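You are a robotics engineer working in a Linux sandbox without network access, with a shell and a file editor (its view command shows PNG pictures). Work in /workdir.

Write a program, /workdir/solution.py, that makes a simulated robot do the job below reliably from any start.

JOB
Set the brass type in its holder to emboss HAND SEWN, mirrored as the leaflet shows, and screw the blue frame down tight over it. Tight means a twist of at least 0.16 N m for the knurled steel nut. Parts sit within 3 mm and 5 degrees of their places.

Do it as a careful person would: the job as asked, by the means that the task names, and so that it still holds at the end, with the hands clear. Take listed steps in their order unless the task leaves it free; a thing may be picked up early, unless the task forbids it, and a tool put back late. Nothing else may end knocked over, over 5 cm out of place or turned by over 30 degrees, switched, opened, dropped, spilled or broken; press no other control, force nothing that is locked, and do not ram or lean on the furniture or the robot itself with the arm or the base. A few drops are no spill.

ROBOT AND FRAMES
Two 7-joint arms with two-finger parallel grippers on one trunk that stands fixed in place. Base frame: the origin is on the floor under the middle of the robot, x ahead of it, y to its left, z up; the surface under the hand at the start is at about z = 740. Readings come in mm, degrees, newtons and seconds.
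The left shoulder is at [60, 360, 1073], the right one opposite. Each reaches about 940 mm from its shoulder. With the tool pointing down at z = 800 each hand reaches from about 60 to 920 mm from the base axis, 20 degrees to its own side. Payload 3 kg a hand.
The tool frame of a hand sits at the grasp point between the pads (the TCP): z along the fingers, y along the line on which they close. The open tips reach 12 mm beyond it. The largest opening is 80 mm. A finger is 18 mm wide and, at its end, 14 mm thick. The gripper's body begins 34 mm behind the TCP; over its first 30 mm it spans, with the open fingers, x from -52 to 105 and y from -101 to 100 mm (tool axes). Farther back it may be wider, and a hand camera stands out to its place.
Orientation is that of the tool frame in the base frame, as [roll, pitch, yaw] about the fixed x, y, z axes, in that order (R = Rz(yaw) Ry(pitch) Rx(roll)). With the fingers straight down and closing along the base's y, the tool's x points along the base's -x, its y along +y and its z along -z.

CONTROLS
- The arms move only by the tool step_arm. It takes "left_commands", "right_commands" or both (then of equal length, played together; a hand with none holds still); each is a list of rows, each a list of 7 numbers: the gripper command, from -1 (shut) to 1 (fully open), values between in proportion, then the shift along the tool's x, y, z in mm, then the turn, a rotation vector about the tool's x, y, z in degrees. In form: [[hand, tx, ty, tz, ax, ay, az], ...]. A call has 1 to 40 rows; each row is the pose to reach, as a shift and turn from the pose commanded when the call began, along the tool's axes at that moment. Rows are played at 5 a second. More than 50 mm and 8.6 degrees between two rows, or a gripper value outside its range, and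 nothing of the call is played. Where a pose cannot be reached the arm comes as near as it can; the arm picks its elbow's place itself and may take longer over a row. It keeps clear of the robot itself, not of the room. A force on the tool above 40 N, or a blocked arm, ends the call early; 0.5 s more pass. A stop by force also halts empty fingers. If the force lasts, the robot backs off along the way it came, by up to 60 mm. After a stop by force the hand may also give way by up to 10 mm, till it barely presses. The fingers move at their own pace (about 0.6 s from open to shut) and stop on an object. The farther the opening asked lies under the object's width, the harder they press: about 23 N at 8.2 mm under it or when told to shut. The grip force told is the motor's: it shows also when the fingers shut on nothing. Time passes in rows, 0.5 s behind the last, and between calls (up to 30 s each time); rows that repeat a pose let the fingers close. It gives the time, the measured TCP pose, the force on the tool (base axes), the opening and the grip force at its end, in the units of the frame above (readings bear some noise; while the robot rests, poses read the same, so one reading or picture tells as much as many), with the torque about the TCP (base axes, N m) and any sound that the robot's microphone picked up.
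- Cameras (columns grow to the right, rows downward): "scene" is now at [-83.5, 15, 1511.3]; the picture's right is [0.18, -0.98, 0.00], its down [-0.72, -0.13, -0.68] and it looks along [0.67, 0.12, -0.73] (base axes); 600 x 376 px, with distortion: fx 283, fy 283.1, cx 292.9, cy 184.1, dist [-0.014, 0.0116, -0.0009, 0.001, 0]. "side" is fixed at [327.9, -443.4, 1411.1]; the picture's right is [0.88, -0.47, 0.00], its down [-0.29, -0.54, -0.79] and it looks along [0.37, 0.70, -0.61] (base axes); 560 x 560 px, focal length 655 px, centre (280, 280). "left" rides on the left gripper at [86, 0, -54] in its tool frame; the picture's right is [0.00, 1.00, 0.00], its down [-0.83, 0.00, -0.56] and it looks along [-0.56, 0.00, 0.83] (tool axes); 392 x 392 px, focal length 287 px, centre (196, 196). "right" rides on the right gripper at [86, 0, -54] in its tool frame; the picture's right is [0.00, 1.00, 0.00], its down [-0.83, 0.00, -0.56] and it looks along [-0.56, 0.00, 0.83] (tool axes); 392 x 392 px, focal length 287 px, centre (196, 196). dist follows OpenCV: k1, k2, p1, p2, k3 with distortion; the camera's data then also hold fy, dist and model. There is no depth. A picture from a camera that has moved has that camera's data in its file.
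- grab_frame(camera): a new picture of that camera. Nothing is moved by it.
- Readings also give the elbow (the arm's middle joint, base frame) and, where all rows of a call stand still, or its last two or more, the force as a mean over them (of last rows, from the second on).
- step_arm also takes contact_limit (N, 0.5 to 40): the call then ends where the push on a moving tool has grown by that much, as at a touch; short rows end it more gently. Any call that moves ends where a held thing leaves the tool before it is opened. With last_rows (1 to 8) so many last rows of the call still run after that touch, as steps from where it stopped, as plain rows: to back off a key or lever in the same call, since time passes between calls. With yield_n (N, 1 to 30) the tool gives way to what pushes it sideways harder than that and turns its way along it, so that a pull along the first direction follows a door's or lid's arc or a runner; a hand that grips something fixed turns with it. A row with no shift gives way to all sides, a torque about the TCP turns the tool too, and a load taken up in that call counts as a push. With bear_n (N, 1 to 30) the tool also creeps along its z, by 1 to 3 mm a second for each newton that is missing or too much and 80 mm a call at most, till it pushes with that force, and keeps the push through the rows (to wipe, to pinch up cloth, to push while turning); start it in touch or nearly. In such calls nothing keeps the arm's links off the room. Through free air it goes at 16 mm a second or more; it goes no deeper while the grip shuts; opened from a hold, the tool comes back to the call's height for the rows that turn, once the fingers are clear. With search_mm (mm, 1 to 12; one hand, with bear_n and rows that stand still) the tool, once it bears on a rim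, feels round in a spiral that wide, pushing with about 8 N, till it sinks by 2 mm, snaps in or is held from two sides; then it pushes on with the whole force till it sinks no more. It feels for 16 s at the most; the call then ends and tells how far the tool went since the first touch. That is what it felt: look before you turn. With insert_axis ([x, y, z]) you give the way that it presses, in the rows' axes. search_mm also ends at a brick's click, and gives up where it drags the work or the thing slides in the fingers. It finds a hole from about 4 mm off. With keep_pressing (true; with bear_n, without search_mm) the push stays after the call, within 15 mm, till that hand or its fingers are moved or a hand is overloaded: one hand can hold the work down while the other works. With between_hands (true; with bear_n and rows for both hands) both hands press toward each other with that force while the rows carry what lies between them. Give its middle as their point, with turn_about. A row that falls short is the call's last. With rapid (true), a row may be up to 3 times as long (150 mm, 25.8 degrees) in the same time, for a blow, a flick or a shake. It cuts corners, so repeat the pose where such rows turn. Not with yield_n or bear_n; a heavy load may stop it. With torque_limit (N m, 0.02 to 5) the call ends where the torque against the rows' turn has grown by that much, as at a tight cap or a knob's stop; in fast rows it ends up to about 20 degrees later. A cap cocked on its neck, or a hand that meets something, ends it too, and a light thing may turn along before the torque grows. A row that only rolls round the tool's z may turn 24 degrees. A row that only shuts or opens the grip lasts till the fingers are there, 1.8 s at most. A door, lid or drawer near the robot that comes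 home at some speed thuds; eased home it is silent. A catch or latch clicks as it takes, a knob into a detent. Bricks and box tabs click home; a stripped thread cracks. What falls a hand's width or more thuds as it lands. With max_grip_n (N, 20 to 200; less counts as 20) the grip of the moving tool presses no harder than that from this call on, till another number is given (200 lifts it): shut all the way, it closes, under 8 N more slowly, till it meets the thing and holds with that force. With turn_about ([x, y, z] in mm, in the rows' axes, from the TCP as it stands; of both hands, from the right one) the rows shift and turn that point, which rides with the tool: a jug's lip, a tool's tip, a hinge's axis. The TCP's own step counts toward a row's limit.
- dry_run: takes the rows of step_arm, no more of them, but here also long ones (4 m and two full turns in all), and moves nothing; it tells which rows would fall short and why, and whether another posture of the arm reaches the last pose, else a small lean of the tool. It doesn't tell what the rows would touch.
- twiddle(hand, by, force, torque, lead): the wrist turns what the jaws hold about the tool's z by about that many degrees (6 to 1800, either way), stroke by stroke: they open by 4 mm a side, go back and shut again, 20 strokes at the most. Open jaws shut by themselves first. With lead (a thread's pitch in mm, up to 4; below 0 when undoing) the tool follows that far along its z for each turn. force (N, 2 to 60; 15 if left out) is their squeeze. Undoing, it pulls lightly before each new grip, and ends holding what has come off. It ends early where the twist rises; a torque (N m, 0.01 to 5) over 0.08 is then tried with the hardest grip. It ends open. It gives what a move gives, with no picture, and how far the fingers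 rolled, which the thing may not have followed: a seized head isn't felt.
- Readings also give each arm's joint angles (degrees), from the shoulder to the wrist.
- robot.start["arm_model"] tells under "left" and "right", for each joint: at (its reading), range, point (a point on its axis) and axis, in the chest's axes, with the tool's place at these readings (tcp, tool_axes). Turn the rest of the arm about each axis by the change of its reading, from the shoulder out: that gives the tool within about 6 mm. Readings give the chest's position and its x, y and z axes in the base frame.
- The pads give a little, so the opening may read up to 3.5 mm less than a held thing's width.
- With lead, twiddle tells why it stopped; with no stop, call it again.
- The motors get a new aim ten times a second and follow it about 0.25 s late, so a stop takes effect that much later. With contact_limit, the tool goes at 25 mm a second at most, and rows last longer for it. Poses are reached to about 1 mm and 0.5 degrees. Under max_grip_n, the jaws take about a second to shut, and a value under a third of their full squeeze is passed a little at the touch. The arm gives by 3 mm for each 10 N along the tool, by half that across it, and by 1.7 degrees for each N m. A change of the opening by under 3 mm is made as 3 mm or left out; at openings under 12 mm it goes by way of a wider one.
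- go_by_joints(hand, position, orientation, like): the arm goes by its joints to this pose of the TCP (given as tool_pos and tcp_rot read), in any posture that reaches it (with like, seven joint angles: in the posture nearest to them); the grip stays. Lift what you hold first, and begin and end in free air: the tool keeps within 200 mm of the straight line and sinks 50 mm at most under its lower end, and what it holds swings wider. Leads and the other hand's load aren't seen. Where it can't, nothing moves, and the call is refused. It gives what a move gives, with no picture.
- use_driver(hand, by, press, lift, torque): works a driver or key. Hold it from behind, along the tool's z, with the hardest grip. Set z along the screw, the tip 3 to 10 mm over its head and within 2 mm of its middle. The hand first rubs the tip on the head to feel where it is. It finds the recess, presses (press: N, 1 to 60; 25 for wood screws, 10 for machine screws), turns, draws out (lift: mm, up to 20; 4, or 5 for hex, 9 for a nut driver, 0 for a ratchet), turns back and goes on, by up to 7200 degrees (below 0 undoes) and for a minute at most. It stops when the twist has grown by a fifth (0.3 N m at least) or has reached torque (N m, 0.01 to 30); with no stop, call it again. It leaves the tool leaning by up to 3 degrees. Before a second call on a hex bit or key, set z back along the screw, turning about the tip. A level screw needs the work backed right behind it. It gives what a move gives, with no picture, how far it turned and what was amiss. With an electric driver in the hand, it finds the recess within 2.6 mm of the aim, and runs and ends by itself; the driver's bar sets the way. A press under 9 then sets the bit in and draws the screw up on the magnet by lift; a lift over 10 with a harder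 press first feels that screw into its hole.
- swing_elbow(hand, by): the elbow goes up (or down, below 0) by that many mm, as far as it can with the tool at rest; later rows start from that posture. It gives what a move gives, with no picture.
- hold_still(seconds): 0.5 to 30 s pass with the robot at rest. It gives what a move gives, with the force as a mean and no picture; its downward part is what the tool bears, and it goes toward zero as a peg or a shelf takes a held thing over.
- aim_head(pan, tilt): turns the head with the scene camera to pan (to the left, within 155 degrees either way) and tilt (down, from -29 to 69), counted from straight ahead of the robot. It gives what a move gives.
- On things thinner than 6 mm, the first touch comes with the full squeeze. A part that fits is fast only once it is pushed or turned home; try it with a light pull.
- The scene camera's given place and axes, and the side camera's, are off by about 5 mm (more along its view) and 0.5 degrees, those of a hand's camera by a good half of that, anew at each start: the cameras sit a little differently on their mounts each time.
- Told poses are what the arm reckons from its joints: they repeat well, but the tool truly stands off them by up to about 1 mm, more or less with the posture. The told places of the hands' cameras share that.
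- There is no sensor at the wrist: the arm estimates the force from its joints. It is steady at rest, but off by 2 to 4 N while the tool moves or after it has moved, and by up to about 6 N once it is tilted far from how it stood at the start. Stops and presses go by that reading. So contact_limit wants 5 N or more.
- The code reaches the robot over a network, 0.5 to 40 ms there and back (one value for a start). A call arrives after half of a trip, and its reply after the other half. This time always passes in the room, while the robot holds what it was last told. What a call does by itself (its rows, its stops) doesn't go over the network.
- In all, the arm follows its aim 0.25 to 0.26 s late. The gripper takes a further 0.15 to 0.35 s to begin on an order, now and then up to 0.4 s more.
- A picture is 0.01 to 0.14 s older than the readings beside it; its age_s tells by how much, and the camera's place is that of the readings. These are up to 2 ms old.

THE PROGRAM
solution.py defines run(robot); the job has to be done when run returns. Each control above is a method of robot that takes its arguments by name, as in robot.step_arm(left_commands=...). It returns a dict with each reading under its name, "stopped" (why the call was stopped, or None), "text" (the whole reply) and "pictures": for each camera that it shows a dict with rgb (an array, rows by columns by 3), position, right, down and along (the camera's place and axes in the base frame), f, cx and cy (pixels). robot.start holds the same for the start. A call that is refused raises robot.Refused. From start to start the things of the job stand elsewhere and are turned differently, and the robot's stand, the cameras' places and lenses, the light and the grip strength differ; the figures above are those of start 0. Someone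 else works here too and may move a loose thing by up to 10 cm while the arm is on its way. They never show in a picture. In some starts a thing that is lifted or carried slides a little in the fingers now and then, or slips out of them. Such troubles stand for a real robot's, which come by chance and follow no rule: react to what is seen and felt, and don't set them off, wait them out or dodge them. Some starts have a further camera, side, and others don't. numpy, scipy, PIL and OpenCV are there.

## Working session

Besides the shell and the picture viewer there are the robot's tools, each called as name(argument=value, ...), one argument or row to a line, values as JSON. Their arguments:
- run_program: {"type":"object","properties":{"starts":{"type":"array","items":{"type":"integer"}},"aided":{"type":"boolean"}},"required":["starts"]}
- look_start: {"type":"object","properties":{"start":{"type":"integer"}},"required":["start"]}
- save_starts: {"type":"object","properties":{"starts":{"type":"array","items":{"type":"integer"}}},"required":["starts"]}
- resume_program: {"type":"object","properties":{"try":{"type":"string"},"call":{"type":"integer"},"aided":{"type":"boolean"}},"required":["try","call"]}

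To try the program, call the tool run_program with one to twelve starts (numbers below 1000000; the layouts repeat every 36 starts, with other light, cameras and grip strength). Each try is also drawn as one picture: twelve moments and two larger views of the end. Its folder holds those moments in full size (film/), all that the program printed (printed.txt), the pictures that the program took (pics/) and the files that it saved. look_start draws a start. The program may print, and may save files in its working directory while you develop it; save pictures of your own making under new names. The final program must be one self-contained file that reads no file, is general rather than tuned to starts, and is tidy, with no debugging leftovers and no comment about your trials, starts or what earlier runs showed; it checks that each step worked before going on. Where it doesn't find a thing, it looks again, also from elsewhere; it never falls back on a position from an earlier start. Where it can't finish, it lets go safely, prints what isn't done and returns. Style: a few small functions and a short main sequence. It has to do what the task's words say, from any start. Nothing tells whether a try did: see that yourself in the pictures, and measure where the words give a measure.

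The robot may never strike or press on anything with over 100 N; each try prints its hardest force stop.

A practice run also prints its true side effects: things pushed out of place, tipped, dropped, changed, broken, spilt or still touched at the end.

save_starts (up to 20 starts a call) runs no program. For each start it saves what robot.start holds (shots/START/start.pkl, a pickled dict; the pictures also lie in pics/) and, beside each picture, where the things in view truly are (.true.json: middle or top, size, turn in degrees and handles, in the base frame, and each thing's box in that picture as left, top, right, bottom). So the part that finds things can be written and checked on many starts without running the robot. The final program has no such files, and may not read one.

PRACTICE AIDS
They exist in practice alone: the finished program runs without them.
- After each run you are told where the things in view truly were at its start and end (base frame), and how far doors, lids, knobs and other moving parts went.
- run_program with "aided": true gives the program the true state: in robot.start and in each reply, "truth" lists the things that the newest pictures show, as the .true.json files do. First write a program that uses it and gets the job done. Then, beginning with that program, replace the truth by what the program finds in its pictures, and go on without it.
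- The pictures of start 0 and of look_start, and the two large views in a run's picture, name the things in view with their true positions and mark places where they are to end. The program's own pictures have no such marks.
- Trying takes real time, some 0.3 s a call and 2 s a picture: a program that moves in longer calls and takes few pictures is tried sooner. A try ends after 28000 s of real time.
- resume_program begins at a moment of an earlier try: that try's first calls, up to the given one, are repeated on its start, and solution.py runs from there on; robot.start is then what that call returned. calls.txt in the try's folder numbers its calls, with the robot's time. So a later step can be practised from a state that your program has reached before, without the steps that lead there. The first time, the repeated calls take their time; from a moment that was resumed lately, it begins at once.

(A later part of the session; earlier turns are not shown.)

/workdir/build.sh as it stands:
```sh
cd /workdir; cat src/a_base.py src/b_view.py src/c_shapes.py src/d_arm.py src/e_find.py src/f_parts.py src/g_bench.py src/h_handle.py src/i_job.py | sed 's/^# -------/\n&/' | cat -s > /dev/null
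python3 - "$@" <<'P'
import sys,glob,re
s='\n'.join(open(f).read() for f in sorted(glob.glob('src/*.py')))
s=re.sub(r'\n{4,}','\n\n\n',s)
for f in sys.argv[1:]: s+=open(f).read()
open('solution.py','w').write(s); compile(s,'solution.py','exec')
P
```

```bash
cd /workdir && cat src/b_view.py src/c_shapes.py src/e_find.py
```

```text
# ---------------------------------------------------------------- pictures

CELL = 2.5                              # the maps of the table top
MAP_X, MAP_Y = np.arange(150, 1250, CELL), np.arange(-600, 1000, CELL)
MAP = grid(MAP_X, MAP_Y, [TABLE]).reshape(len(MAP_X), len(MAP_Y), 3)
FINGER = [grid([-10, 10], [0, 16], [-9, 12]), np.r_[grid([-11, 11], [6, 20], [-8]), grid([-12, 12], [8, 32], [-22, -40])]]


def paint(picture, pixels, value):
    """Fills the convex outline of some pixels."""
    cv2.fillConvexPoly(picture, cv2.convexHull(np.int32(np.clip(pixels, -2000, 2000) * 8)), value, shift=3)


class View:
    """A picture of a hand camera, with its pixels sorted by colour."""

    def __init__(self, picture, arm):
        self.arm, self.tool = arm, arm.pose
        self.told = shift(*picture["position"])
        self.told[:3, :3] = np.transpose([picture[axis] for axis in ("right", "down", "along")])
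        self.focus, self.middle = picture["f"], np.array([picture["cx"], picture["cy"]]) - 0.5
        rgb = cv2.GaussianBlur(np.float32(picture["rgb"]), (0, 0), 0.6) + 3
        self.tone = np.sqrt(rgb)
        self.free = np.ones(rgb.shape[:2], np.float32)
        for part, side in product(FINGER, (-1, 1)):
            paint(self.free, self.project(apply(self.tool, (part + [0, arm.width / 2, 0]) * [1, side, 1])), 0)
        if arm.balance is None:
            green = rgb[rgb.argmax(2) == 1]
            arm.balance = np.float32([0.77, 1, 0.9] / np.median(green / green[:, 1:2], 0))
        red, green, blue = np.log(rgb * arm.balance).transpose(2, 0, 1)
        self.light = red
        red, blue = red - green, blue - green
        self.brass = (blue < -0.25) & (red + blue < -0.17) & ((red > -0.15) | (blue < -0.4))
        self.table = (red < -0.15) & (blue < -0.03) & ~self.brass
        self.blue = (blue > 0.2) & (red < -0.08)
        self.grey = (abs(red + 0.03) < 0.13) & (abs(blue - 0.06) < 0.13)
        self.wood = (red > 0.1) & ~self.brass
        self.dark = (green < np.log(85)) & ~self.brass & ~self.table

    @property
    def camera(self):
        return self.told @ self.arm.lens

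    def project(self, points):
        local = apply(inv(self.camera), points)
        return local[..., :2] / np.maximum(local[..., 2:], 1) * self.focus + self.middle

    def sample(self, layer, points):
        """The values of a layer of the picture at a table of points."""
        return cv2.remap(np.float32(layer), np.float32(self.project(points)), None, cv2.INTER_LINEAR)


def chart(views, layer, height):
    """A map of the share of the views that show a colour at this height over the table; NaN where none sees it."""
    points = MAP + [0, 0, height]
    shown, seen = np.moveaxis(sum(v.sample(np.dstack([getattr(v, layer) * v.free, v.free]), points) for v in views), 2, 0)
    return shown / np.where(seen > 0.5, seen, np.nan)


def peaks(values, least, apart):
    """The places on a map where it has its summits, the highest first."""
    summits = (values > least) & (values >= cv2.dilate(values, np.ones((5, 5))))
    found = []
    for place in MAP[summits][np.argsort(-values[summits])]:
        if all(np.linalg.norm(place - other) > apart for other in found):
            found.append(place)
    return found

# ---------------------------------------------------------------- shapes, and fitting them to pictures

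def box(length, depth, bottom, top, x=0.0, y=0.0):
    return grid([x - length / 2, x + length / 2], [y - depth / 2, y + depth / 2], [bottom, top])


def rectangle(length, depth, z):
    return [(sx * length / 2, sy * depth / 2, z) for sx, sy in ((1, 1), (-1, 1), (-1, -1), (1, -1), (1, 1))]


def circle(radius, z, x=0.0, count=16):
    angles = np.linspace(0, 2 * np.pi, count + 1)
    radius /= np.cos(np.pi / count) ** 0.67
    return np.c_[x + radius * np.cos(angles), radius * np.sin(angles), np.full(count + 1, z)]


class Shape:
    """Convex bodies that hide what is behind them, and points along the edges that pictures show."""

    def __init__(self, bodies, lines, spacing=2.0):
        self.bodies, self.corners = bodies, np.concatenate(bodies)
        self.middle = (self.corners.min(0) + self.corners.max(0)) / 2
        self.faces = [np.unique(ConvexHull(body).equations.round(6), axis=0) for body in bodies]
        points, ways = [], []
        for a, b in [pair for line in lines for pair in zip(np.array(line), np.array(line)[1:])]:
            count = max(1, round(np.linalg.norm(b - a) / spacing))
            points += [a + (b - a) * (k + 0.5) / count for k in range(count)]
            ways += [unit(b - a)] * count
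        self.points, self.ways = np.array(points), np.array(ways)

    def hides(self, points, eye):
        """Which of the points cannot be seen from the eye."""
        hidden = np.zeros(len(points), bool)
        for faces in self.faces:
            outside, rate = points @ faces[:, :3].T + faces[:, 3] + 0.25, (eye - points) @ faces[:, :3].T + 1e-9
            enter = np.where(rate < 0, -outside / rate, 0).max(1)
            hidden |= np.maximum(enter, 0) < np.where(rate > 0, -outside / rate, 1).min(1)
        return hidden


def block_shape(width, height):
    """A type block. Its origin lies in its sole, x runs along the row and y toward the top of its letter."""
    lines = [rectangle(width - 0.6, 26.4, 0.7), rectangle(width - 1.4, 19.6, height + 0.2)]
    for sx, sy in product((-0.5, 0.5), repeat=2):
        lines += [[(sx * width, sy * depth, z) for depth, z in ((27, 1.5), (27, 10.2), (21, 10.2), (21, height - 1))]]
        lines += [[(sx * width, sy * depth, 10.2), (0, sy * depth, 10.2)] for depth in (21, 27)]
    return Shape([box(width - 0.4, 26.6, 0.5, 10.2), box(width - 0.4, 20.6, 10.2, height - 0.3)], lines)


STUD, FLOOR, DECK, STUD_TOP = 128.5, 12.0, 23.0, 37.0        # the holder: x of the studs, and heights
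CHANNEL = 184.5
HOLDER = Shape([box(287, 50, 0, FLOOR), box(12, 40, 0, 19, y=45), box(24, 60, 0, 25, y=93)]
               + [box(287, 10, 0, DECK, y=y) for y in (-20, 20)] + [box(50, 50, 0, DECK, x=x) for x in (-118.5, 118.5)]
               + [box(4, 4, 0, STUD_TOP, x=x) for x in (-STUD, STUD)],
               [rectangle(287, 50, DECK), rectangle(186.6, 29.6, DECK)], 4)
FRAME_REST = [box(225, 44, -14, 0)] + [box(30, 62, -14, 10, x=x) for x in (-103, 103)]
FRAME = Shape([box(285, 10, 0, 5, y=y) for y in (-17, 17)] + [box(49, 44, 0, 5, x=x) for x in (-118, 118)],
              [rectangle(285, 44, 5), rectangle(187, 23, 5), circle(3.5, 5, STUD, 8), circle(3.5, 5, -STUD, 8)], 4)
NUT = Shape([np.r_[circle(10, 0), circle(10.8, 0.9), circle(10.8, 10), circle(10, 10.8)]],
            [circle(10.1, 11, count=24), circle(11, 10.1, count=24), circle(3.5, 11, count=12)])
STUD_END = Shape([box(2, 2, 0, 8)],
                 [np.r_[circle(3, 8.4)[4:13], circle(3, 0)[12:], circle(3, 0)[1:5], circle(3, 8.4)[4:5]]], 1)
LEAFLET = Shape([np.r_[box(420, 193, -1, 0, y=96.5), box(420, 1, 264, 265, y=96.5)]],
                [[(-210, 40, 110), (-210, 0, 0), (210, 0, 0), (210, 40, 110)]], 8)


def find_edges(shape, pose, view, reach, blocked=()):
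    """Looks across the visible edges of a shape, up to reach pixels, for those in the picture.

    Returns points on the edges, the pixels that each moves across its edge for a mm along x, y and z,
    how many pixels off the edge of the picture lies, and how strong that is.
    """
    eye, points = view.camera[:3, 3], apply(pose, shape.points)
    pixels = view.project(points)
    shown = (pixels > 4).all(1) & (pixels < np.array(view.free.shape[::-1]) - 5).all(1)
    shown[shown] = view.free[tuple(np.int32(pixels[shown].round()).T[::-1])] > 0
    for other, place in [(shape, pose), *blocked]:
        shown &= ~other.hides(apply(inv(place), points), apply(inv(place), eye))
    if not shown.any():
        return np.zeros((0, 3)), np.zeros((0, 3)), np.zeros(0), np.zeros(0)
    points, pixels, ways = points[shown], pixels[shown], shape.ways[shown] @ pose[:3, :3].T
    slopes = (view.project(points[:, None] + 0.01 * np.eye(3)) - pixels[:, None]) / 0.01
    along = unit(np.einsum("nij,ni->nj", slopes, ways))
    across = along[:, ::-1] * [1, -1]
    steps = np.arange(-reach - 1, reach + 1.1, 0.25)
    lines = pixels[:, None] + steps[:, None] * across[:, None]
    tones = sum(cv2.remap(view.tone, np.float32(lines + k * along[:, None]), None, cv2.INTER_CUBIC) for k in (-1, 0, 1)) / 3
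    change = np.linalg.norm(tones[:, 6:] - tones[:, :-6], axis=2)
    before, here, after, steps = change[:, :-2], change[:, 1:-1], change[:, 2:], steps[4:-4]
    summits = here * (here > before) * (here >= after)
    best = np.arange(len(points)), (summits * np.exp(-(steps / reach) ** 2)).argmax(1)
    offsets = steps[best[1]] + np.clip((before - after)[best] / ((before + after - 2 * here)[best] - 1e-9), -1, 1) / 8
    return points, np.einsum("nij,nj->ni", slopes, across), offsets, np.clip((summits[best] - 0.15) / 0.7, 0, 1)


def levers(points, slopes, frame):
    """How the edges move in the picture for a shift (mm) and a turn (degrees) in a frame."""
    slopes = slopes @ frame[:3, :3]
    return np.c_[slopes, np.radians(np.cross(apply(inv(frame), points), slopes))]


def solve(rows, offsets, strengths, spread, so_far, scale):
    """The step that explains the offsets best, with outliers set aside and the whole way kept within its spread."""
    step, stiffness = np.zeros(len(spread)), 2 / np.square(spread)
    for width in (3 * scale, 2 * scale, scale, scale):
        weighed = rows.T * strengths / (1 + ((offsets - rows @ step) / width) ** 2)
        step = np.linalg.solve(weighed @ rows + np.diag(stiffness), weighed @ offsets - stiffness * so_far)
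    return step


def fit(shape, pose, views, spread, frame=None, reaches=(5, 4, 3, 2, 2), blocked=()):
    """Moves a shape onto the edges in the views. Returns its pose and the share of its edges that are met.

    spread tells how far it is likely to be off along and about the axes of frame (the base's, if left out).
    """
    frame = shift(*pose[:3, 3]) if frame is None else frame
    so_far = np.zeros(6)
    for reach in reaches:
        found = [find_edges(shape, pose, view, reach, blocked) for view in views]
        points, slopes, offsets, strengths = map(np.concatenate, zip(*found))
        rows = levers(points, slopes, frame)
        step = solve(rows, offsets, strengths, spread, so_far, reach / 4)
        pose, so_far = frame @ shift(*step[:3]) @ turn(*step[3:]) @ inv(frame) @ pose, so_far + step
    return pose, np.sum(strengths * np.exp(-(offsets - rows @ step) ** 2)) / (len(offsets) + 5)


FLAT = (20, 20, 0.01, 0.01, 0.01, 10)   # the spread of a thing that stands at a known height


def calibrate(arms, things, views):
    """Finds how the cameras truly sit on the hands, from flat things seen from several sides."""
    spread = np.r_[np.tile([4, 4, 4, 0.4, 0.4, 0.4], len(arms)), np.tile(FLAT, len(things))]
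    so_far = np.zeros(len(spread))
    for reach in (7, 6, 5, 4, 3, 2, 2, 2):
        found = []
        for (k, thing), view in product(enumerate(things), views):
            points, slopes, offsets, strengths = find_edges(thing.shape, thing.pose, view, reach)
            rows = np.zeros((len(points), len(arms) + len(things), 6))
            rows[:, arms.index(view.arm)] = -levers(points, slopes, view.camera)
            rows[:, len(arms) + k] = levers(points, slopes, thing.pose)
            found.append((rows.reshape(len(points), len(spread)), offsets, strengths))
        step = solve(*map(np.concatenate, zip(*found)), spread, so_far, reach / 4)
        so_far += step
        moves = [shift(*part[:3]) @ turn(*part[3:]) for part in step.reshape(-1, 6)]
        for arm, move in zip(arms, moves):
            arm.lens = arm.lens @ move
        for thing, move in zip(things, moves[len(arms):]):
            thing.pose = thing.pose @ move

# ---------------------------------------------------------------- finding things

@dataclass(eq=False)
class Thing:
    name: str                           # a sign, UNREAD, "nut", "frame", "holder" or "leaflet"
    shape: Shape
    pose: np.ndarray

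    @property
    def middle(self):
        return apply(self.pose, self.shape.middle)


def find_patch(colour, inner, outer, height):
    """The pose at which a map is best filled within the box inner, and best left free from there out to outer."""
    colour = np.float32(np.nan_to_num(colour, nan=0.3))[::2, ::2]
    half = int(outer[:, 0].max() / CELL / 2) + 4
    cells = grid(*[np.arange(-half, half + 1) * CELL * 2] * 2, [0])
    colour, best = cv2.copyMakeBorder(colour, *[half] * 4, cv2.BORDER_CONSTANT), (-1, None)
    for yaw in range(-180, 0, 2):
        local = apply(turn(z=-yaw), cells)
        inside, around = [((local >= part.min(0)) & (local <= part.max(0))).all(1) for part in (inner, outer)]
        around &= ~inside
        pattern = np.float32(inside / inside.sum() - around / around.sum()).reshape(2 * half + 1, -1)
        _, score, _, (column, row) = cv2.minMaxLoc(cv2.filter2D(colour, -1, pattern)[half:-half, half:-half])
        if score > best[0]:
            best = score, shift(*MAP[2 * row, 2 * column] + [0, 0, height]) @ turn(z=yaw)
    return best[1]


def settle(name, shape, pose, views, spread=FLAT):
    pose, met = fit(shape, pose, views, spread, reaches=(8, 7, 5, 4, 3))
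    if met < 0.12:
        raise Trouble(f"the {name} is not to be seen")
    return Thing(name, shape, pose)


def find_holder(views):
    pose = find_patch(chart(views, "grey", DECK), box(287, 50, -1, 1), box(315, 100, -1, 1), 0)
    handle = [sum(v.sample(v.wood, apply(pose, grid([-4, 0, 4], side * np.arange(70, 115, 3), [18]))[None]).sum()
                  for v in views) for side in (1, -1)]
    return settle("holder", HOLDER, pose @ turn(z=180 * np.argmax(handle)), views)


def find_frame(views, height=14):
    pose = find_patch(chart(views, "blue", height + 5), box(285, 44, -1, 1), box(315, 80, -1, 1), height)
    return settle("frame", FRAME, pose, views)


def find_leaflet(views):
    pose = find_patch(chart(views, "grey", 0), box(420, 30, -1, 1, y=15), box(460, 60, -1, 1), 0)
    return settle("leaflet", LEAFLET, pose, views)
```

```bash
cd /workdir && cat src/f_parts.py; cat t5.py dv.py mkres.py sm.py; cat ov.txt | cut -c1-250
```

```text
# The width of each sign's block, and its outlines as it prints, in tenths of a mm.
SIGNS = {
    "diamond": (14.0, "0,66 48,0 0,-66 -48,0"),
    "blank": (12.0, ""),
    "A": (19.1, "19,78 75,-78 42,-78 28,-39 -28,-39 -42,-78 -75,-78 -19,78; 0,46 -18,-12 18,-12"),
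    "B": (18.0, "-69,78 20,78 56,60 60,28 42,4 64,-14 70,-40 54,-68 24,-78 -69,-78; "
                "34,-22 16,-10 -34,-10 -34,-51 22,-51 34,-40; 26,42 12,52 -34,52 -34,16 12,16 25,25"),
    "D": (17.7, "-69,78 5,78 47,60 69,15 67,-26 52,-55 16,-78 -69,-78; -35,50 7,50 33,25 33,-22 7,-51 -35,-51"),
    "E": (15.6, "-63,78 57,78 57,51 -28,51 -28,15 51,15 51,-12 -28,-12 -28,-50 63,-50 63,-78 -63,-78"),
    "H": (17.2, "-66,78 -33,78 -33,16 33,16 33,78 66,78 66,-78 33,-78 33,-13 -33,-13 -33,-78 -66,-78"),
    "M": (20.0, "-79,78 -32,78 0,-30 32,78 79,78 79,-78 48,-78 48,30 12,-78 -12,-78 -48,30 -48,-78 -79,-78"),
    "N": (16.4, "66,78 66,-78 26,-78 -35,35 -35,-78 -66,-78 -66,78 -26,78 35,-35 35,78"),
    "S": (16.0, "34,74 52,61 60,47 59,39 32,34 18,50 -4,54 -20,50 -28,36 -25,28 -14,20 40,7 55,-3 66,-27 61,-54 46,-69 "
                "19,-78 -25,-77 -44,-70 -61,-55 -66,-35 -36,-31 -17,-51 10,-53 30,-43 32,-30 17,-17 -32,-5 -51,7 -61,28 "
                "-56,55 -43,69 -22,77 3,79"),
    "T": (15.2, "-67,78 67,78 67,50 17,50 17,-78 -17,-78 -17,50 -67,50"),
    "W": (25.0, "105,78 66,-78 26,-78 0,35 -26,-78 -66,-78 -105,78 -72,78 -46,-36 -18,78 18,78 46,-36 72,78"),
}
UNREAD = "unread"
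BLOCKS = {sign: block_shape(width, 26 if sign == "blank" else 29) for sign, (width, _) in SIGNS.items()}
FACE = grid(np.arange(-14, 14.1, 0.25), np.arange(-11, 11.1, 0.25), [32]).reshape(113, 89, 3)


def draw_sign(width, outlines):
    """The mirrored sign as FACE samples it."""
    half = int(width * 2 - 3)
    picture = np.zeros(((2 * half + 1) * 5, 75 * 5), np.uint8)
    corners = [np.int32([corner.split(",") for corner in outline.split()]) for outline in outlines.split(";")]
    cv2.fillPoly(picture, [np.int32(c[:, ::-1] * [2, -2] + [187, half * 5 + 2]) for c in corners], 255)
    return cv2.GaussianBlur(np.float32(cv2.resize(picture, None, fx=0.2, fy=0.2, interpolation=cv2.INTER_AREA)), (0, 0), 1.2)


GLYPHS = {sign: draw_sign(*data) for sign, data in SIGNS.items() if sign != "blank"}


def read_sign(pose, views):
    """How well the best sign matches the block's face, that sign, and the pose turned to suit it."""
    facing = np.array([unit(v.camera[:3, 3] - apply(pose, [0, 0, 30])) @ pose[:3, 2] for v in views])
    weights = np.clip(facing - 0.35, 0, 1) ** 2
    readings = [(0.0, UNREAD, pose)]
    for turned in (pose, pose @ turn(z=180)) if weights.any() else ():
        faces = [v.sample(v.tone[..., 0], apply(turned, FACE)) for v in views]
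        for sign, glyph in GLYPHS.items():
            edge = (len(FACE) - len(glyph)) // 2 - 7
            matches = [cv2.matchTemplate(face[edge:len(FACE) - edge], glyph, cv2.TM_CCOEFF_NORMED).max() for face in faces]
            readings.append((np.average(matches, weights=weights), sign, turned))
    return best_of(readings)


def meet(views, points):
    """Where the lines from the cameras through a point each come closest."""
    rays = [unit(point - view.camera[:3, 3]) for view, point in zip(views, points)]
    across = [1.001 * np.eye(3) - np.outer(ray, ray) for ray in rays]
    return np.linalg.solve(sum(across), sum(a @ point for a, point in zip(across, points)))


def cover_best(shape, pose, views, scores):
    """Shifts a shape to where its outline covers the most of a score in each view. Returns that sum and the pose."""
    middle, total, places = apply(pose, shape.middle), 0, []
    for view, score in zip(views, scores):
        scale = view.focus / apply(inv(view.camera), middle)[2]
        half, play, pixel = int(28 * scale), int(8 * scale), view.project(middle)
        outline = np.zeros((2 * half + 1, 2 * half + 1), np.float32)
        for body in shape.bodies:
            paint(outline, view.project(apply(pose, body)) - pixel + half, 1)
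        window = cv2.getRectSubPix(score, (2 * (half + play) + 1,) * 2, tuple(pixel))
        _, best, _, offset = cv2.minMaxLoc(cv2.matchTemplate(window, outline, cv2.TM_CCORR))
        places.append(middle + view.camera[:3, :2] @ np.subtract(offset, play) / scale)
        total += best / scale ** 2
    return total, shift(*meet(views, places) - middle) @ pose


RESTS = np.array([(0, 0, 1), (0, 0, -1), (1, 0, 0), (-1, 0, 0), (0, 0.985, -0.174), (0, -0.985, -0.174)])


def lay_down(shape, pose):
    """The pose in which a part comes to rest on its nearest side, on the table or on a tray."""
    up = pose[:3, :3] @ RESTS[np.argmax(RESTS @ pose[2, :3])]
    middle = shift(*apply(pose, shape.middle))
    pose = middle @ turn(*unit(np.cross(up, [0, 0, 1])) * np.degrees(np.arccos(min(up[2], 1)))) @ inv(middle) @ pose
    lowest = apply(pose, shape.corners)[:, 2].min() - TABLE - 0.3
    return shift(z=(TRAY if lowest > TRAY / 2 else 0) - lowest) @ pose


def fit_part(name, pose, views):
    """Fits a block or nut, flat on its support unless leaning suits clearly better. Returns its match, name and pose."""
    shape = NUT if name == "nut" else BLOCKS[name]
    pose, met = fit(shape, pose, views, (5, 5, 5, 6, 6, 10), shift(*apply(pose, shape.middle)), (6, 5, 4, 3, 2, 2))
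    flat, met_flat = fit(shape, lay_down(shape, pose), views, (5, 5, 0.15, 0.01, 0.01, 10), reaches=(4, 3, 2, 2))
    if tilt(pose @ inv(flat)) < 4 and gap(pose, flat) < 4:
        met_flat = max(met, met_flat)
    return best_of([(met, name, pose), (met_flat + 0.06, name, flat)])


def brass_middle(spot, views):
    """The middle of the brass that all views show near a spot."""
    points = grid(*[np.arange(-24, 25, 3)] * 2, np.arange(2, 46, 3))
    for _ in range(3):
        near = points + [*spot[:2], TABLE]
        brass = np.prod([v.sample(v.brass, near[None])[0] for v in views], 0) * (np.hypot(*points[:, :2].T) < 24)
        if brass.sum() < 60:
            return None
        spot = brass @ near / brass.sum()
    return spot


def find_block(spot, views):
    """The type block near a spot, standing, leaning or lying; None if there is none."""
    middle = brass_middle(spot, views)
    if middle is None:
        return None
    scores = [np.float32(2.0 * v.brass + v.dark - 1) * v.free for v in views]
    attitudes = [(turn(x=0), 180), (turn(x=180), 180)] + [(t, 360) for t in (turn(y=90), turn(x=100), turn(x=25), turn(y=25))]
    poses = [shift(*middle) @ turn(z=yaw) @ attitude @ shift(z=-14) for attitude, span in attitudes for yaw in range(0, span, 18)]
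    guesses = [best_of((*cover_best(BLOCKS[s], pose, views, scores), s) for s in ("blank", "E", "A", "W")) for pose in poses]
    fits = [fit_part(sign, pose, views) for _, pose, sign in ranked(guesses)[:14]]
    fits = [best_of(fit_part(s, pose, views) for s in ("blank", "diamond", "S", "D", "M", "W")) for *_, pose in ranked(fits)[:3]]
    fits += [(met + 0.15, sign, pose) for match, sign, turned in (read_sign(pose, views) for *_, pose in fits)
             if match > 0.7 and tilt(turned) < 50 for met, _, pose in [fit_part(sign, turned, views)]]
    met, sign, pose = best_of(fits)
    match, read, turned = read_sign(pose, views)
    if met < 0.5:
        return None
    if match > 0.7 and tilt(pose) < 50:
        return Thing(read, BLOCKS[read], turned)
    return Thing("blank" if sign == "blank" and tilt(pose) < 50 else UNREAD, BLOCKS[sign], pose)


def nut_marks(view, points):
    """How much darker each point is than a ring of steel round it."""
    steel = np.where(cv2.dilate(np.uint8(view.grey), np.ones((3, 3))) * view.free > 0, view.light, 0)
    ring = np.min([view.sample(steel, points + offset) for offset in circle(6, 0, count=8)[1:]], 0)
    return (ring - view.sample(np.where(view.free > 0, view.light, 9), points)) * (ring > np.log(75))


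def find_nut(spot, views):
    """The nut near a spot, flat or leaning; None if there is none."""
    points = grid(*[np.arange(-22, 22.1, 0.5)] * 2, [15]).reshape(89, 89, 3) + [*spot[:2], TABLE]
    marks = [cv2.GaussianBlur(np.maximum(nut_marks(v, points), 0), (0, 0), 2) for v in views]
    holes = [points[np.unravel_index(mark.argmax(), mark.shape)] for mark in marks]
    hole = meet(views, holes)
    attitudes = [turn()] + [turn(z=yaw) @ turn(x=35) for yaw in range(0, 360, 30)]
    met, _, pose = best_of(fit_part("nut", shift(*hole) @ attitude @ shift(z=-11), views) for attitude in attitudes)
    return Thing("nut", NUT, pose) if met > 0.5 else None


def find_spots(views):
    """Places at which the views show brass, and places at which they show something like a nut."""
    brass = cv2.GaussianBlur(np.nan_to_num(chart(views, "brass", 16)), (0, 0), 7 / CELL)
    steel = np.max([nut_marks(view, MAP + [0, 0, 13]) for view in views], 0)
    return [("block", spot) for spot in peaks(brass, 0.3, 28)] + [("nut", spot) for spot in peaks(steel, 0.25, 20)]
import pickle,glob
from types import SimpleNamespace as NS
for f in sorted(glob.glob('src/*.py')): exec(compile(open(f).read(),f,'exec'))
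np.set_printoptions(precision=1,suppress=True,linewidth=170)
st=pickle.load(open('shots/1/start.pkl','rb'))
r=NS(start=st)
b=Bench(r); a=b.left
print(a.shoulder)
a.aim=a.pose=shift(655,184,823)@turn(z=-90)@DOWN
holder=shift(655.4,199.6,740)@turn(z=-90)
N=shift(447.9,-82.5,740)@turn(z=89.6)
slot=shift(32,0,FLOOR)
for st_ in (0,180):
  for sp in (0,180):
    tool=slot@shift(2.3,0,25)@turn(z=st_)@DOWN; place=slot@turn(z=sp); grip=inv(place)@tool
    print(st_,sp,a.yaw(N@grip),a.reaches(N@grip),a.yaw(holder@tool),a.reaches(holder@tool))
    g=[N@grip,holder@tool]
    poses=[p for x,y in zip([a.aim]+g,g) for p in b.route(a,x,y)]
    print([round(a.yaw(p)) for p in poses[::-(2+len(poses)//40)][::-1]])
"""offline helpers"""
import pickle,glob,time,os,sys
from types import SimpleNamespace as NS
from mont import mont
for f in ['a_base','b_view','c_shapes','e_find','f_parts']:
    if os.path.exists(f'/workdir/src/{f}.py'): exec(compile(open(f'/workdir/src/{f}.py').read(),f'src/{f}.py','exec'))
np.set_printoptions(precision=2,suppress=True,linewidth=170)
class A:
    def __init__(s,n): s.name=n; s.lens=np.eye(4); s.balance=None
def load(f):
    P,T=pickle.load(open(f,'rb')); arms={n:A(n) for n in('left','right')}; V=[]
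    for p in P:
        a=arms[p['arm']]; a.pose=p['tcp']; a.width=p['w']; v=View(p,a); v.tag=p['tag']; v.rgb=p['rgb']; V.append(v)
    return V,T,arms
def classes(v):
    im=np.zeros(v.free.shape+(3,),np.uint8)
    for m,c in((v.table,(0,90,0)),(v.grey,(170,170,170)),(v.blue,(0,0,255)),(v.wood,(200,0,0)),(v.brass,(255,230,0)),(v.dark,(90,0,90))): im[m]=c
    im[v.free==0]//=3
    return im
def overlay(v,items,K=4,size=100,centre=None,reach=2):
    im=cv2.resize(v.rgb,None,fx=K,fy=K,interpolation=cv2.INTER_CUBIC)
    for shape,pose in items:
        pts,_,off,st=find_edges(shape,pose,v,reach)
        for u,o,s in zip(v.project(pts),off,st): cv2.circle(im,tuple(int(a) for a in (u+.5)*K),1+(K>4),(0,255,255) if s*np.exp(-o*o)>.4 else (255,0,0),-1)
    if size is None: return im
    c=v.project(apply(items[0][1],[0,0,12]) if centre is None else centre); c=np.clip(c,size/2,392-size/2).astype(int)
    return im[(c[1]-size//2)*K:(c[1]+size//2)*K,(c[0]-size//2)*K:(c[0]+size//2)*K]
RUNS=sorted(glob.glob('/workdir/runs/01[2-4]_start*/data.pkl'))
def loadrun(d):
    P=pickle.load(open(d+'/pics.pkl','rb')); arms={n:A(n) for n in('left','right')}; V=[]
    for p in P:
        p['rgb']=cv2.imdecode(p['rgb'],1)
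        a=arms[p['arm']]; b=A(a.name); b.balance=a.balance; b.pose=p['tcp']; b.width=p['w']; b.lens=P[-1]['lens'] if P[-1]['arm']==p['arm'] else p['lens']
        v=View(p,b); a.balance=b.balance; v.rgb=p['rgb']; v.p=p; V.append(v)
    return V
def showfits(v,K=4,size=None,centre=None):
    im=cv2.resize(v.rgb,None,fx=K,fy=K,interpolation=cv2.INTER_CUBIC)
    for pts,pose in v.p['fits']:
        for u in v.project(apply(pose,pts)): cv2.circle(im,tuple(int(a) for a in (u+.5)*K),1,(255,0,0),-1)
    if size is None: return im
    c=v.project(np.array(centre,float)); c=np.clip(c,size/2,392-size/2).astype(int)
    return im[(c[1]-size//2)*K:(c[1]+size//2)*K,(c[0]-size//2)*K:(c[0]+size//2)*K]
import sys,base64,zlib,pickle,subprocess
z=open(f'{sys.argv[1]}/state{sys.argv[2]}.z','rb').read()
open('/tmp/res.py','w').write('\n_RESUME=%r\n'%base64.b64encode(z))
subprocess.run(['bash','build.sh','hooks.py','/tmp/res.py',*sys.argv[3:]])
print('call',pickle.loads(zlib.decompress(z))['n'])
"""summary of dev runs"""
import sys,re
for d in sys.argv[1:]:
    L=open(d+'/log.txt').read().split('\n')
    tw=[float(l.split()[-1]) for l in L if 'twist ->' in l]
    cnt=lambda s:sum(s in l for l in L)
    print('==',d,'t',[l for l in L if l.strip()][-1].split()[0],'restage',cnt(' restage  '),'dry',cnt('dry:'),'40N',cnt('passed its limit'),'twists',len(tw),'last8',tw[-8:])
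    for l in L:
        if re.search('PRINT|REFUSED|Error|passed its limit|left the|thud|blocked',l): print('   ',re.sub(r' j \[.*?\]','',l)[:210])
START 0 ['scene', 'right', 'left', 'side'] [371.3, 427.1, 1077.1] [627.1, 30.4, 1085.7] [10.6, 47.2]
    blank space block [726.0, 576.0, 761.0] [12.0, 27.0, 26.0] 12.0 0 [748.0, 774.0] 
    blue clamp frame [619.0, 236.0, 756.0] [285.0, 44.0, 5.0] -88.0 0 [754.0, 759.0] 
    diamond type block [556.0, 261.0, 756.0] [14.0, 27.0, 32.0] -153.0 0 [740.0, 772.0] 
    diamond type block [763.0, 452.0, 764.0] [14.0, 27.0, 32.0] -122.0 0 [748.0, 780.0] 
    knurled steel nut [486.0, 171.0, 745.0] [22.0, 21.0, 11.0] -50.0 0 [740.0, 751.0] 
    knurled steel nut [785.0, -80.0, 751.0] [22.0, 21.0, 11.0] -150.0 45 [736.0, 766.0] 
    letter a type block [621.0, -79.0, 756.0] [19.0, 27.0, 32.0] 137.0 0 [740.0, 772.0] 
    letter d type block [696.0, -132.0, 756.0] [18.0, 27.0, 32.0] 131.0 0 [740.0, 772.0] 
    letter e type block [497.0, 26.0, 756.0] [16.0, 27.0, 32.0] 153.0 0 [740.0, 772.0] 
    letter h type block [561.0, 563.0, 756.0] [17.0, 27.0, 32.0] 79.0 0 [740.0, 772.0] 
    letter m type block [715.0, 5.0, 764.0] [20.0, 27.0, 32.0] -91.0 0 [748.0, 780.0] 
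    letter n type block [516.0, 305.0, 756.0] [16.0, 27.0, 32.0] -90.0 0 [740.0, 772.0] 
    letter n type block [832.0, 452.0, 756.0] [16.0, 27.0, 32.0] -133.0 0 [740.0, 772.0] 
    letter s type block [737.0, 690.0, 756.0] [16.0, 27.0, 32.0] 121.0 0 [740.0, 772.0] 
    letter w type block [539.0, 481.0, 756.0] [25.0, 27.0, 32.0] -140.0 0 [740.0, 772.0] 
    type holder [766.0, 247.0, 758.0] [289.0, 147.0, 37.0] -92.0 0 [740.0, 777.0] 
START 1 ['scene', 'right', 'left', 'side'] [429.2, 418.8, 1036.6] [409.0, -36.1, 1067.3] [8.3, 49.0]
    blank space block [678.0, 524.0, 761.0] [12.0, 27.0, 26.0] 164.0 0 [748.0, 774.0] 
    blue clamp frame [585.0, 219.0, 756.0] [285.0, 44.0, 5.0] -90.0 0 [754.0, 759.0] 
    diamond type block [393.0, 34.0, 756.0] [14.0, 27.0, 32.0] 53.0 0 [740.0, 772.0] 
    diamond type block [450.0, 182.0, 756.0] [14.0, 27.0, 32.0] 54.0 0 [740.0, 772.0] 
    knurled steel nut [479.0, 52.0, 745.0] [22.0, 21.0, 11.0] 57.0 0 [740.0, 751.0] 
< truncated lines 251-671 >
...3.0] [12.0, 27.0, 26.0] 113.0 0 [740.0, 766.0] 
    blue clamp frame [504.0, 90.0, 756.0] [285.0, 44.0, 5.0] -93.0 0 [754.0, 759.0] 
    diamond type block [396.0, -102.0, 756.0] [14.0, 27.0, 32.0] -13.0 0 [740.0, 772.0] 
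    diamond type block [570.0, 284.0, 764.0] [14.0, 27.0, 32.0] 111.0 0 [748.0, 780.0] 
    knurled steel nut [548.0, -105.0, 753.0] [22.0, 21.0, 11.0] -113.0 0 [748.0, 759.0] 
    knurled steel nut [737.0, -207.0, 745.0] [22.0, 21.0, 11.0] -47.0 0 [740.0, 751.0] 
    letter a type block [639.0, -260.0, 749.0] [19.0, 27.0, 32.0] 110.0 90 [740.0, 759.0] 
    letter b type block [531.0, 338.0, 764.0] [18.0, 27.0, 32.0] -86.0 0 [748.0, 780.0] 
    letter d type block [657.0, -85.0, 764.0] [18.0, 27.0, 32.0] 143.0 0 [748.0, 780.0] 
    letter e type block [762.0, -123.0, 756.0] [16.0, 27.0, 32.0] 34.0 0 [740.0, 772.0] 
    letter h type block [599.0, 336.0, 764.0] [17.0, 27.0, 32.0] -88.0 0 [748.0, 780.0] 
    letter n type block [579.0, 458.0, 756.0] [16.0, 27.0, 32.0] -149.0 0 [740.0, 772.0] 
    letter n type block [787.0, 264.0, 756.0] [16.0, 27.0, 32.0] -17.0 0 [740.0, 772.0] 
    letter s type block [399.0, 163.0, 756.0] [16.0, 27.0, 32.0] -179.0 0 [740.0, 772.0] 
    letter w type block [836.0, 311.0, 756.0] [25.0, 27.0, 32.0] 87.0 0 [740.0, 772.0] 
    type holder [637.0, 95.0, 758.0] [289.0, 147.0, 37.0] -92.0 0 [740.0, 777.0] 
START 27 ['scene', 'right', 'left', 'side'] [378.8, 420.1, 1000.6] [483.3, 43.4, 1010.3] [21.5, 49.2]
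    blank space block [619.0, 551.0, 761.0] [12.0, 27.0, 26.0] 146.0 0 [748.0, 774.0] 
    blue clamp frame [499.0, 260.0, 756.0] [285.0, 44.0, 5.0] -89.0 0 [754.0, 759.0] 
    diamond type block [388.0, 168.0, 756.0] [14.0, 27.0, 32.0] 16.0 0 [740.0, 772.0] 
    diamond type block [459.0, 619.0, 756.0] [14.0, 27.0, 32.0] 146.0 0 [740.0, 772.0] 
    knurled steel nut [635.0, -117.0, 745.0] [22.0, 21.0, 11.0] -94.0 0 [740.0, 751.0] 
    knurled steel nut [729.0, -60.0, 745.0] [22.0, 21.0, 11.0] 68.0 0 [740.0, 751.0] 
    letter a type block [472.0, -125.0, 756.0] [19.0, 27.0, 32.0] -9.0 0 [740.0, 772.0] 
    letter d type block [602.0, 69.0, 764.0] [18.0, 27.0, 32.0] -50.0 0 [748.0, 780.0] 
    letter e type block [542.0, -126.0, 756.0] [16.0, 27.0, 32.0] -143.0 0 [740.0, 772.0] 
    letter h type block [351.0, 484.0, 756.0] [17.0, 27.0, 32.0] 70.0 0 [740.0, 772.0] 
    letter m type block [532.0, 8.0, 764.0] [20.0, 27.0, 32.0] -92.0 0 [748.0, 780.0] 
    letter n type block [668.0, 559.0, 764.0] [16.0, 27.0, 32.0] -123.0 0 [748.0, 780.0] 
    letter n type block [786.0, 497.0, 756.0] [16.0, 27.0, 32.0] 56.0 0 [740.0, 772.0] 
    letter s type block [740.0, 451.0, 756.0] [16.0, 27.0, 32.0] -60.0 0 [740.0, 772.0] 
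    letter w type block [652.0, 431.0, 764.0] [25.0, 27.0, 32.0] 2.0 0 [748.0, 780.0] 
    type holder [638.0, 256.0, 758.0] [289.0, 147.0, 37.0] -91.0 0 [740.0, 777.0] 
START 28 ['scene', 'right', 'left', 'side'] [485.7, 447.2, 989.1] [484.8, -5.8, 1086.9] [9.6, 49.5]
    blank space block [679.0, 466.0, 761.0] [12.0, 27.0, 26.0] 141.0 0 [748.0, 774.0] 
    blue clamp frame [511.0, 149.0, 756.0] [285.0, 44.0, 5.0] -90.0 0 [754.0, 759.0] 
    diamond type block [420.0, -99.0, 756.0] [14.0, 27.0, 32.0] -100.0 0 [740.0, 772.0] 
    diamond type block [524.0, 505.0, 756.0] [14.0, 27.0, 32.0] 125.0 0 [740.0, 772.0] 
    knurled steel nut [417.0, 170.0, 745.0] [22.0, 21.0, 11.0] -75.0 0 [740.0, 751.0] 
    knurled steel nut [672.0, -144.0, 753.0] [22.0, 21.0, 11.0] 78.0 0 [748.0, 759.0] 
    letter a type block [742.0, -89.0, 756.0] [19.0, 27.0, 32.0] -157.0 0 [740.0, 772.0] 
    letter b type block [553.0, 391.0, 764.0] [18.0, 27.0, 32.0] -88.0 0 [748.0, 780.0] 
    letter d type block [547.0, -44.0, 764.0] [18.0, 27.0, 32.0] -29.0 0 [748.0, 780.0] 
    letter e type block [485.0, -160.0, 748.0] [16.0, 27.0, 32.0] -7.0 90 [740.0, 755.0] 
    letter h type block [768.0, 471.0, 756.0] [17.0, 27.0, 32.0] 93.0 0 [740.0, 772.0] 
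    letter n type block [347.0, 274.0, 756.0] [16.0, 27.0, 32.0] 7.0 0 [740.0, 772.0] 
    letter n type block [541.0, 426.0, 764.0] [16.0, 27.0, 32.0] -97.0 0 [748.0, 780.0] 
    letter s type block [437.0, 233.0, 756.0] [16.0, 27.0, 32.0] 75.0 0 [740.0, 772.0] 
    letter w type block [549.0, 348.0, 764.0] [25.0, 27.0, 32.0] 22.0 0 [748.0, 780.0] 
    type holder [680.0, 145.0, 758.0] [289.0, 147.0, 37.0] -86.0 0 [740.0, 777.0] 
START 29 ['scene', 'right', 'left', 'side'] [448.1, 294.7, 997.6] [677.4, -109.8, 1070.5] [14.6, 49.5]
    blank space block [448.0, 107.0, 753.0] [12.0, 27.0, 26.0] -2.0 0 [740.0, 766.0] 
    blue clamp frame [578.0, 143.0, 756.0] [285.0, 44.0, 5.0] -89.0 0 [754.0, 759.0] 
    diamond type block [561.0, -35.0, 756.0] [14.0, 27.0, 32.0] -124.0 0 [740.0, 772.0] 
    diamond type block [593.0, 592.0, 756.0] [14.0, 27.0, 32.0] 105.0 0 [740.0, 772.0] 
    knurled steel nut [438.0, -159.0, 745.0] [22.0, 21.0, 11.0] -32.0 0 [740.0, 751.0] 
    knurled steel nut [853.0, -124.0, 745.0] [22.0, 21.0, 11.0] 111.0 0 [740.0, 751.0] 
    letter a type block [683.0, -83.0, 764.0] [19.0, 27.0, 32.0] -32.0 0 [748.0, 780.0] 
    letter b type block [581.0, 427.0, 764.0] [18.0, 27.0, 32.0] -86.0 0 [748.0, 780.0] 
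    letter d type block [382.0, -65.0, 756.0] [18.0, 27.0, 32.0] 78.0 0 [740.0, 772.0] 
    letter e type block [462.0, 159.0, 756.0] [16.0, 27.0, 32.0] 38.0 0 [740.0, 772.0] 
    letter h type block [792.0, 378.0, 756.0] [17.0, 27.0, 32.0] 161.0 0 [740.0, 772.0] 
    letter n type block [689.0, 499.0, 764.0] [16.0, 27.0, 32.0] -146.0 0 [748.0, 780.0] 
    letter n type block [705.0, 449.0, 764.0] [16.0, 27.0, 32.0] 110.0 0 [748.0, 780.0] 
    letter s type block [404.0, 224.0, 756.0] [16.0, 27.0, 32.0] -69.0 0 [740.0, 772.0] 
    letter w type block [585.0, 493.0, 764.0] [25.0, 27.0, 32.0] -96.0 0 [748.0, 780.0] 
    type holder [711.0, 139.0, 758.0] [289.0, 147.0, 37.0] 92.0 0 [740.0, 777.0] 
START 30 ['scene', 'right', 'left', 'side'] [401.1, 385.8, 991.1] [405.8, -62.5, 1065.2] [1.7, 50.7]
    blank space block [502.0, 310.0, 757.0] [12.0, 27.0, 26.0] 115.0 22 [739.0, 775.0] 
    blue clamp frame [510.0, 82.0, 756.0] [285.0, 44.0, 5.0] -94.0 0 [754.0, 759.0] 
    diamond type block [644.0, 298.0, 764.0] [14.0, 27.0, 32.0] -162.0 0 [748.0, 780.0] 
    diamond type block [761.0, -271.0, 756.0] [14.0, 27.0, 32.0] 114.0 0 [740.0, 772.0] 
    knurled steel nut [408.0, 166.0, 745.0] [22.0, 21.0, 11.0] 88.0 0 [740.0, 751.0] 
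    knurled steel nut [698.0, -223.0, 745.0] [22.0, 21.0, 11.0] 75.0 0 [740.0, 751.0] 
    letter a type block [586.0, -114.0, 764.0] [19.0, 27.0, 32.0] 120.0 0 [748.0, 780.0] 
    letter b type block [545.0, 355.0, 764.0] [18.0, 27.0, 32.0] -90.0 0 [748.0, 780.0] 
    letter d type block [549.0, -289.0, 756.0] [18.0, 27.0, 32.0] -41.0 0 [740.0, 772.0] 
    letter e type block [534.0, -111.0, 764.0] [16.0, 27.0, 32.0] -99.0 0 [748.0, 780.0] 
    letter h type block [730.0, 486.0, 756.0] [17.0, 27.0, 32.0] 59.0 0 [740.0, 772.0] 
    letter n type block [379.0, 355.0, 756.0] [16.0, 27.0, 32.0] 79.0 0 [740.0, 772.0] 
    letter n type block [451.0, 280.0, 756.0] [16.0, 27.0, 32.0] -104.0 0 [740.0, 772.0] 
    letter s type block [750.0, 163.0, 756.0] [16.0, 27.0, 32.0] -99.0 0 [740.0, 772.0] 
    letter w type block [572.0, 496.0, 756.0] [25.0, 27.0, 32.0] 110.0 0 [740.0, 772.0] 
    type holder [637.0, 102.0, 758.0] [289.0, 147.0, 37.0] -92.0 0 [740.0, 777.0] 
START 31 ['scene', 'right', 'left', 'side'] [357.9, 377.4, 1069.0] [482.3, -50.5, 1019.3] [16.9, 51.9]
    blank space block [418.0, 284.0, 753.0] [12.0, 27.0, 26.0] 15.0 0 [740.0, 766.0] 
    blue clamp frame [515.0, 200.0, 756.0] [285.0, 44.0, 5.0] -90.0 0 [754.0, 759.0] 
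    diamond type block [432.0, 508.0, 756.0] [14.0, 27.0, 32.0] -154.0 0 [740.0, 772.0] 
    diamond type block [513.0, -156.0, 764.0] [14.0, 27.0, 32.0] 98.0 0 [748.0, 780.0] 
    knurled steel nut [674.0, -1.0, 753.0] [22.0, 21.0, 11.0] -98.0 0 [748.0, 759.0] 
    knurled steel nut [808.0, -90.0, 745.0] [22.0, 21.0, 11.0] 48.0 0 [740.0, 751.0] 
    letter a type block [634.0, -6.0, 764.0] [19.0, 27.0, 32.0] -103.0 0 [748.0, 780.0] 
    letter d type block [351.0, -23.0, 756.0] [18.0, 27.0, 32.0] 62.0 0 [740.0, 772.0] 
    letter e type block [447.0, 118.0, 756.0] [16.0, 27.0, 32.0] 112.0 0 [740.0, 772.0] 
    letter h type block [397.0, 108.0, 756.0] [17.0, 27.0, 32.0] -87.0 0 [740.0, 772.0] 
    letter m type block [533.0, -84.0, 764.0] [20.0, 27.0, 32.0] -84.0 0 [748.0, 780.0] 
    letter n type block [518.0, 508.0, 764.0] [16.0, 27.0, 32.0] -29.0 0 [748.0, 780.0] 
    letter n type block [597.0, 489.0, 764.0] [16.0, 27.0, 32.0] 10.0 0 [748.0, 780.0] 
    letter s type block [651.0, 466.0, 764.0] [16.0, 27.0, 32.0] 137.0 0 [748.0, 780.0] 
    letter w type block [396.0, 219.0, 756.0] [25.0, 27.0, 32.0] 14.0 0 [740.0, 772.0] 
    type holder [641.0, 202.0, 758.0] [289.0, 147.0, 37.0] -90.0 0 [740.0, 777.0] 
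START 32 ['scene', 'right', 'left', 'side'] [394.6, 473.7, 1065.1] [619.0, 19.8, 1018.0] [9.5, 49.7]
    blank space block [743.0, 516.0, 753.0] [12.0, 27.0, 26.0] 148.0 0 [740.0, 766.0] 
    blue clamp frame [546.0, 262.0, 756.0] [285.0, 44.0, 5.0] -89.0 0 [754.0, 759.0] 
    diamond type block [415.0, 269.0, 756.0] [14.0, 27.0, 32.0] -113.0 0 [740.0, 772.0] 
    diamond type block [555.0, -76.0, 764.0] [14.0, 27.0, 32.0] -20.0 0 [748.0, 780.0] 
    knurled steel nut [378.0, 89.0, 745.0] [22.0, 21.0, 11.0] -140.0 0 [740.0, 751.0] 
    knurled steel nut [548.0, -150.0, 745.0] [22.0, 21.0, 11.0] 11.0 0 [740.0, 751.0] 
    letter a type block [780.0, -124.0, 756.0] [19.0, 27.0, 32.0] -129.0 0 [740.0, 772.0] 
    letter d type block [393.0, 199.0, 756.0] [18.0, 27.0, 32.0] -66.0 0 [740.0, 772.0] 
    letter e type block [755.0, -44.0, 756.0] [16.0, 27.0, 32.0] -127.0 0 [740.0, 772.0] 
    letter h type block [766.0, 425.0, 756.0] [17.0, 27.0, 32.0] 134.0 0 [740.0, 772.0] 
    letter n type block [472.0, 469.0, 756.0] [16.0, 27.0, 32.0] -56.0 0 [740.0, 772.0] 
    letter n type block [490.0, 196.0, 756.0] [16.0, 27.0, 32.0] -11.0 0 [740.0, 772.0] 
    letter s type block [609.0, 487.0, 764.0] [16.0, 27.0, 32.0] -77.0 0 [748.0, 780.0] 
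    letter t type block [605.0, -5.0, 764.0] [15.0, 27.0, 32.0] -90.0 0 [748.0, 780.0] 
    letter w type block [677.0, 525.0, 764.0] [25.0, 27.0, 32.0] 60.0 0 [748.0, 780.0] 
    type holder [678.0, 242.0, 758.0] [289.0, 147.0, 37.0] -87.0 0 [740.0, 777.0] 
START 33 ['scene', 'right', 'left', 'side'] [483.7, 434.0, 1048.3] [526.7, 37.5, 1074.9] [18.8, 49.0]
    blank space block [684.0, 304.0, 753.0] [12.0, 27.0, 26.0] -9.0 0 [740.0, 767.0] 
    blue clamp frame [556.0, 221.0, 756.0] [285.0, 44.0, 5.0] -94.0 0 [754.0, 759.0] 
    diamond type block [561.0, 49.0, 756.0] [14.0, 27.0, 32.0] 101.0 0 [740.0, 772.0] 
    diamond type block [796.0, 280.0, 756.0] [14.0, 27.0, 32.0] 158.0 0 [740.0, 772.0] 
    knurled steel nut [642.0, -31.0, 753.0] [22.0, 21.0, 11.0] 12.0 0 [748.0, 759.0] 
    knurled steel nut [806.0, 141.0, 745.0] [22.0, 21.0, 11.0] 35.0 0 [740.0, 751.0] 
    letter a type block [457.0, 7.0, 756.0] [19.0, 27.0, 32.0] -86.0 0 [740.0, 772.0] 
    letter b type block [595.0, 505.0, 764.0] [18.0, 27.0, 32.0] -90.0 0 [748.0, 780.0] 
    letter d type block [628.0, 187.0, 756.0] [18.0, 27.0, 32.0] -27.0 0 [740.0, 772.0] 
    letter e type block [755.0, 179.0, 756.0] [16.0, 27.0, 32.0] 134.0 0 [740.0, 772.0] 
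    letter h type block [733.0, 267.0, 756.0] [17.0, 27.0, 32.0] 15.0 0 [740.0, 772.0] 
    letter n type block [478.0, 473.0, 756.0] [16.0, 27.0, 32.0] -140.0 0 [740.0, 772.0] 
    letter n type block [636.0, 309.0, 756.0] [16.0, 27.0, 32.0] -21.0 0 [740.0, 772.0] 
    letter s type block [713.0, 630.0, 756.0] [16.0, 27.0, 32.0] 49.0 0 [740.0, 772.0] 
    letter w type block [803.0, 532.0, 756.0] [25.0, 27.0, 32.0] -77.0 0 [740.0, 772.0] 
    type holder [413.0, 183.0, 758.0] [289.0, 147.0, 37.0] 85.0 0 [740.0, 777.0] 
START 34 ['scene', 'right', 'left', 'side'] [495.2, 371.0, 1084.9] [482.4, -45.4, 1015.4] [19.5, 49.7]
    blank space block [402.0, 267.0, 753.0] [12.0, 27.0, 26.0] -43.0 0 [740.0, 766.0] 
    blue clamp frame [580.0, 166.0, 756.0] [285.0, 44.0, 5.0] -89.0 0 [754.0, 759.0] 
    diamond type block [769.0, 351.0, 756.0] [14.0, 27.0, 32.0] 16.0 0 [740.0, 772.0] 
    diamond type block [786.0, -92.0, 756.0] [14.0, 27.0, 32.0] -156.0 0 [740.0, 772.0] 
    knurled steel nut [494.0, -8.0, 745.0] [22.0, 21.0, 11.0] -72.0 0 [740.0, 751.0] 
    knurled steel nut [511.0, -85.0, 745.0] [22.0, 21.0, 11.0] -177.0 0 [740.0, 751.0] 
    letter a type block [430.0, 183.0, 756.0] [19.0, 27.0, 32.0] 151.0 0 [740.0, 772.0] 
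    letter d type block [665.0, -59.0, 764.0] [18.0, 27.0, 32.0] -150.0 0 [748.0, 780.0] 
    letter e type block [583.0, -67.0, 764.0] [16.0, 27.0, 32.0] 89.0 0 [748.0, 780.0] 
    letter h type block [812.0, 348.0, 756.0] [17.0, 27.0, 32.0] -83.0 0 [740.0, 772.0] 
    letter m type block [595.0, -105.0, 764.0] [20.0, 27.0, 32.0] -90.0 0 [748.0, 780.0] 
    letter n type block [654.0, 566.0, 756.0] [16.0, 27.0, 32.0] 14.0 0 [740.0, 772.0] 
    letter n type block [817.0, 405.0, 756.0] [16.0, 27.0, 32.0] 87.0 0 [740.0, 772.0] 
    letter s type block [578.0, 511.0, 748.0] [16.0, 27.0, 32.0] 45.0 90 [740.0, 756.0] 
    letter w type block [490.0, 106.0, 756.0] [25.0, 27.0, 32.0] 47.0 0 [740.0, 772.0] 
    type holder [732.0, 136.0, 758.0] [289.0, 147.0, 37.0] -93.0 0 [740.0, 777.0] 
START 35 ['scene', 'right', 'left', 'side'] [356.9, 426.8, 1029.5] [485.1, 18.3, 1012.3] [9.3, 49.9]
    blank space block [643.0, 549.0, 753.0] [12.0, 27.0, 26.0] -52.0 0 [740.0, 766.0] 
    blue clamp frame [547.0, 160.0, 756.0] [285.0, 44.0, 5.0] -91.0 0 [754.0, 759.0] 
    diamond type block [738.0, 323.0, 756.0] [14.0, 27.0, 32.0] 26.0 0 [740.0, 772.0] 
    diamond type block [767.0, -51.0, 756.0] [14.0, 27.0, 32.0] 42.0 0 [740.0, 772.0] 
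    knurled steel nut [554.0, -161.0, 753.0] [22.0, 21.0, 11.0] 178.0 0 [748.0, 759.0] 
    knurled steel nut [703.0, -117.0, 753.0] [22.0, 21.0, 11.0] -73.0 0 [748.0, 759.0] 
    letter a type block [443.0, 169.0, 756.0] [19.0, 27.0, 32.0] 132.0 0 [740.0, 772.0] 
    letter d type block [375.0, 2.0, 756.0] [18.0, 27.0, 32.0] -173.0 0 [740.0, 772.0] 
    letter e type block [709.0, -208.0, 756.0] [16.0, 27.0, 32.0] -35.0 0 [740.0, 772.0] 
    letter h type block [430.0, 414.0, 756.0] [17.0, 27.0, 32.0] -86.0 0 [740.0, 772.0] 
    letter m type block [554.0, -103.0, 764.0] [20.0, 27.0, 32.0] -87.0 0 [748.0, 780.0] 
    letter n type block [399.0, 286.0, 756.0] [16.0, 27.0, 32.0] 71.0 0 [740.0, 772.0] 
    letter n type block [670.0, 381.0, 764.0] [16.0, 27.0, 32.0] 77.0 0 [748.0, 780.0] 
    letter s type block [759.0, 467.0, 756.0] [16.0, 27.0, 32.0] -141.0 0 [740.0, 772.0] 
    letter w type block [435.0, 466.0, 756.0] [25.0, 27.0, 32.0] 68.0 0 [740.0, 772.0] 
    type holder [671.0, 148.0, 758.0] [289.0, 147.0, 37.0] -90.0 0 [740.0, 777.0] 
```

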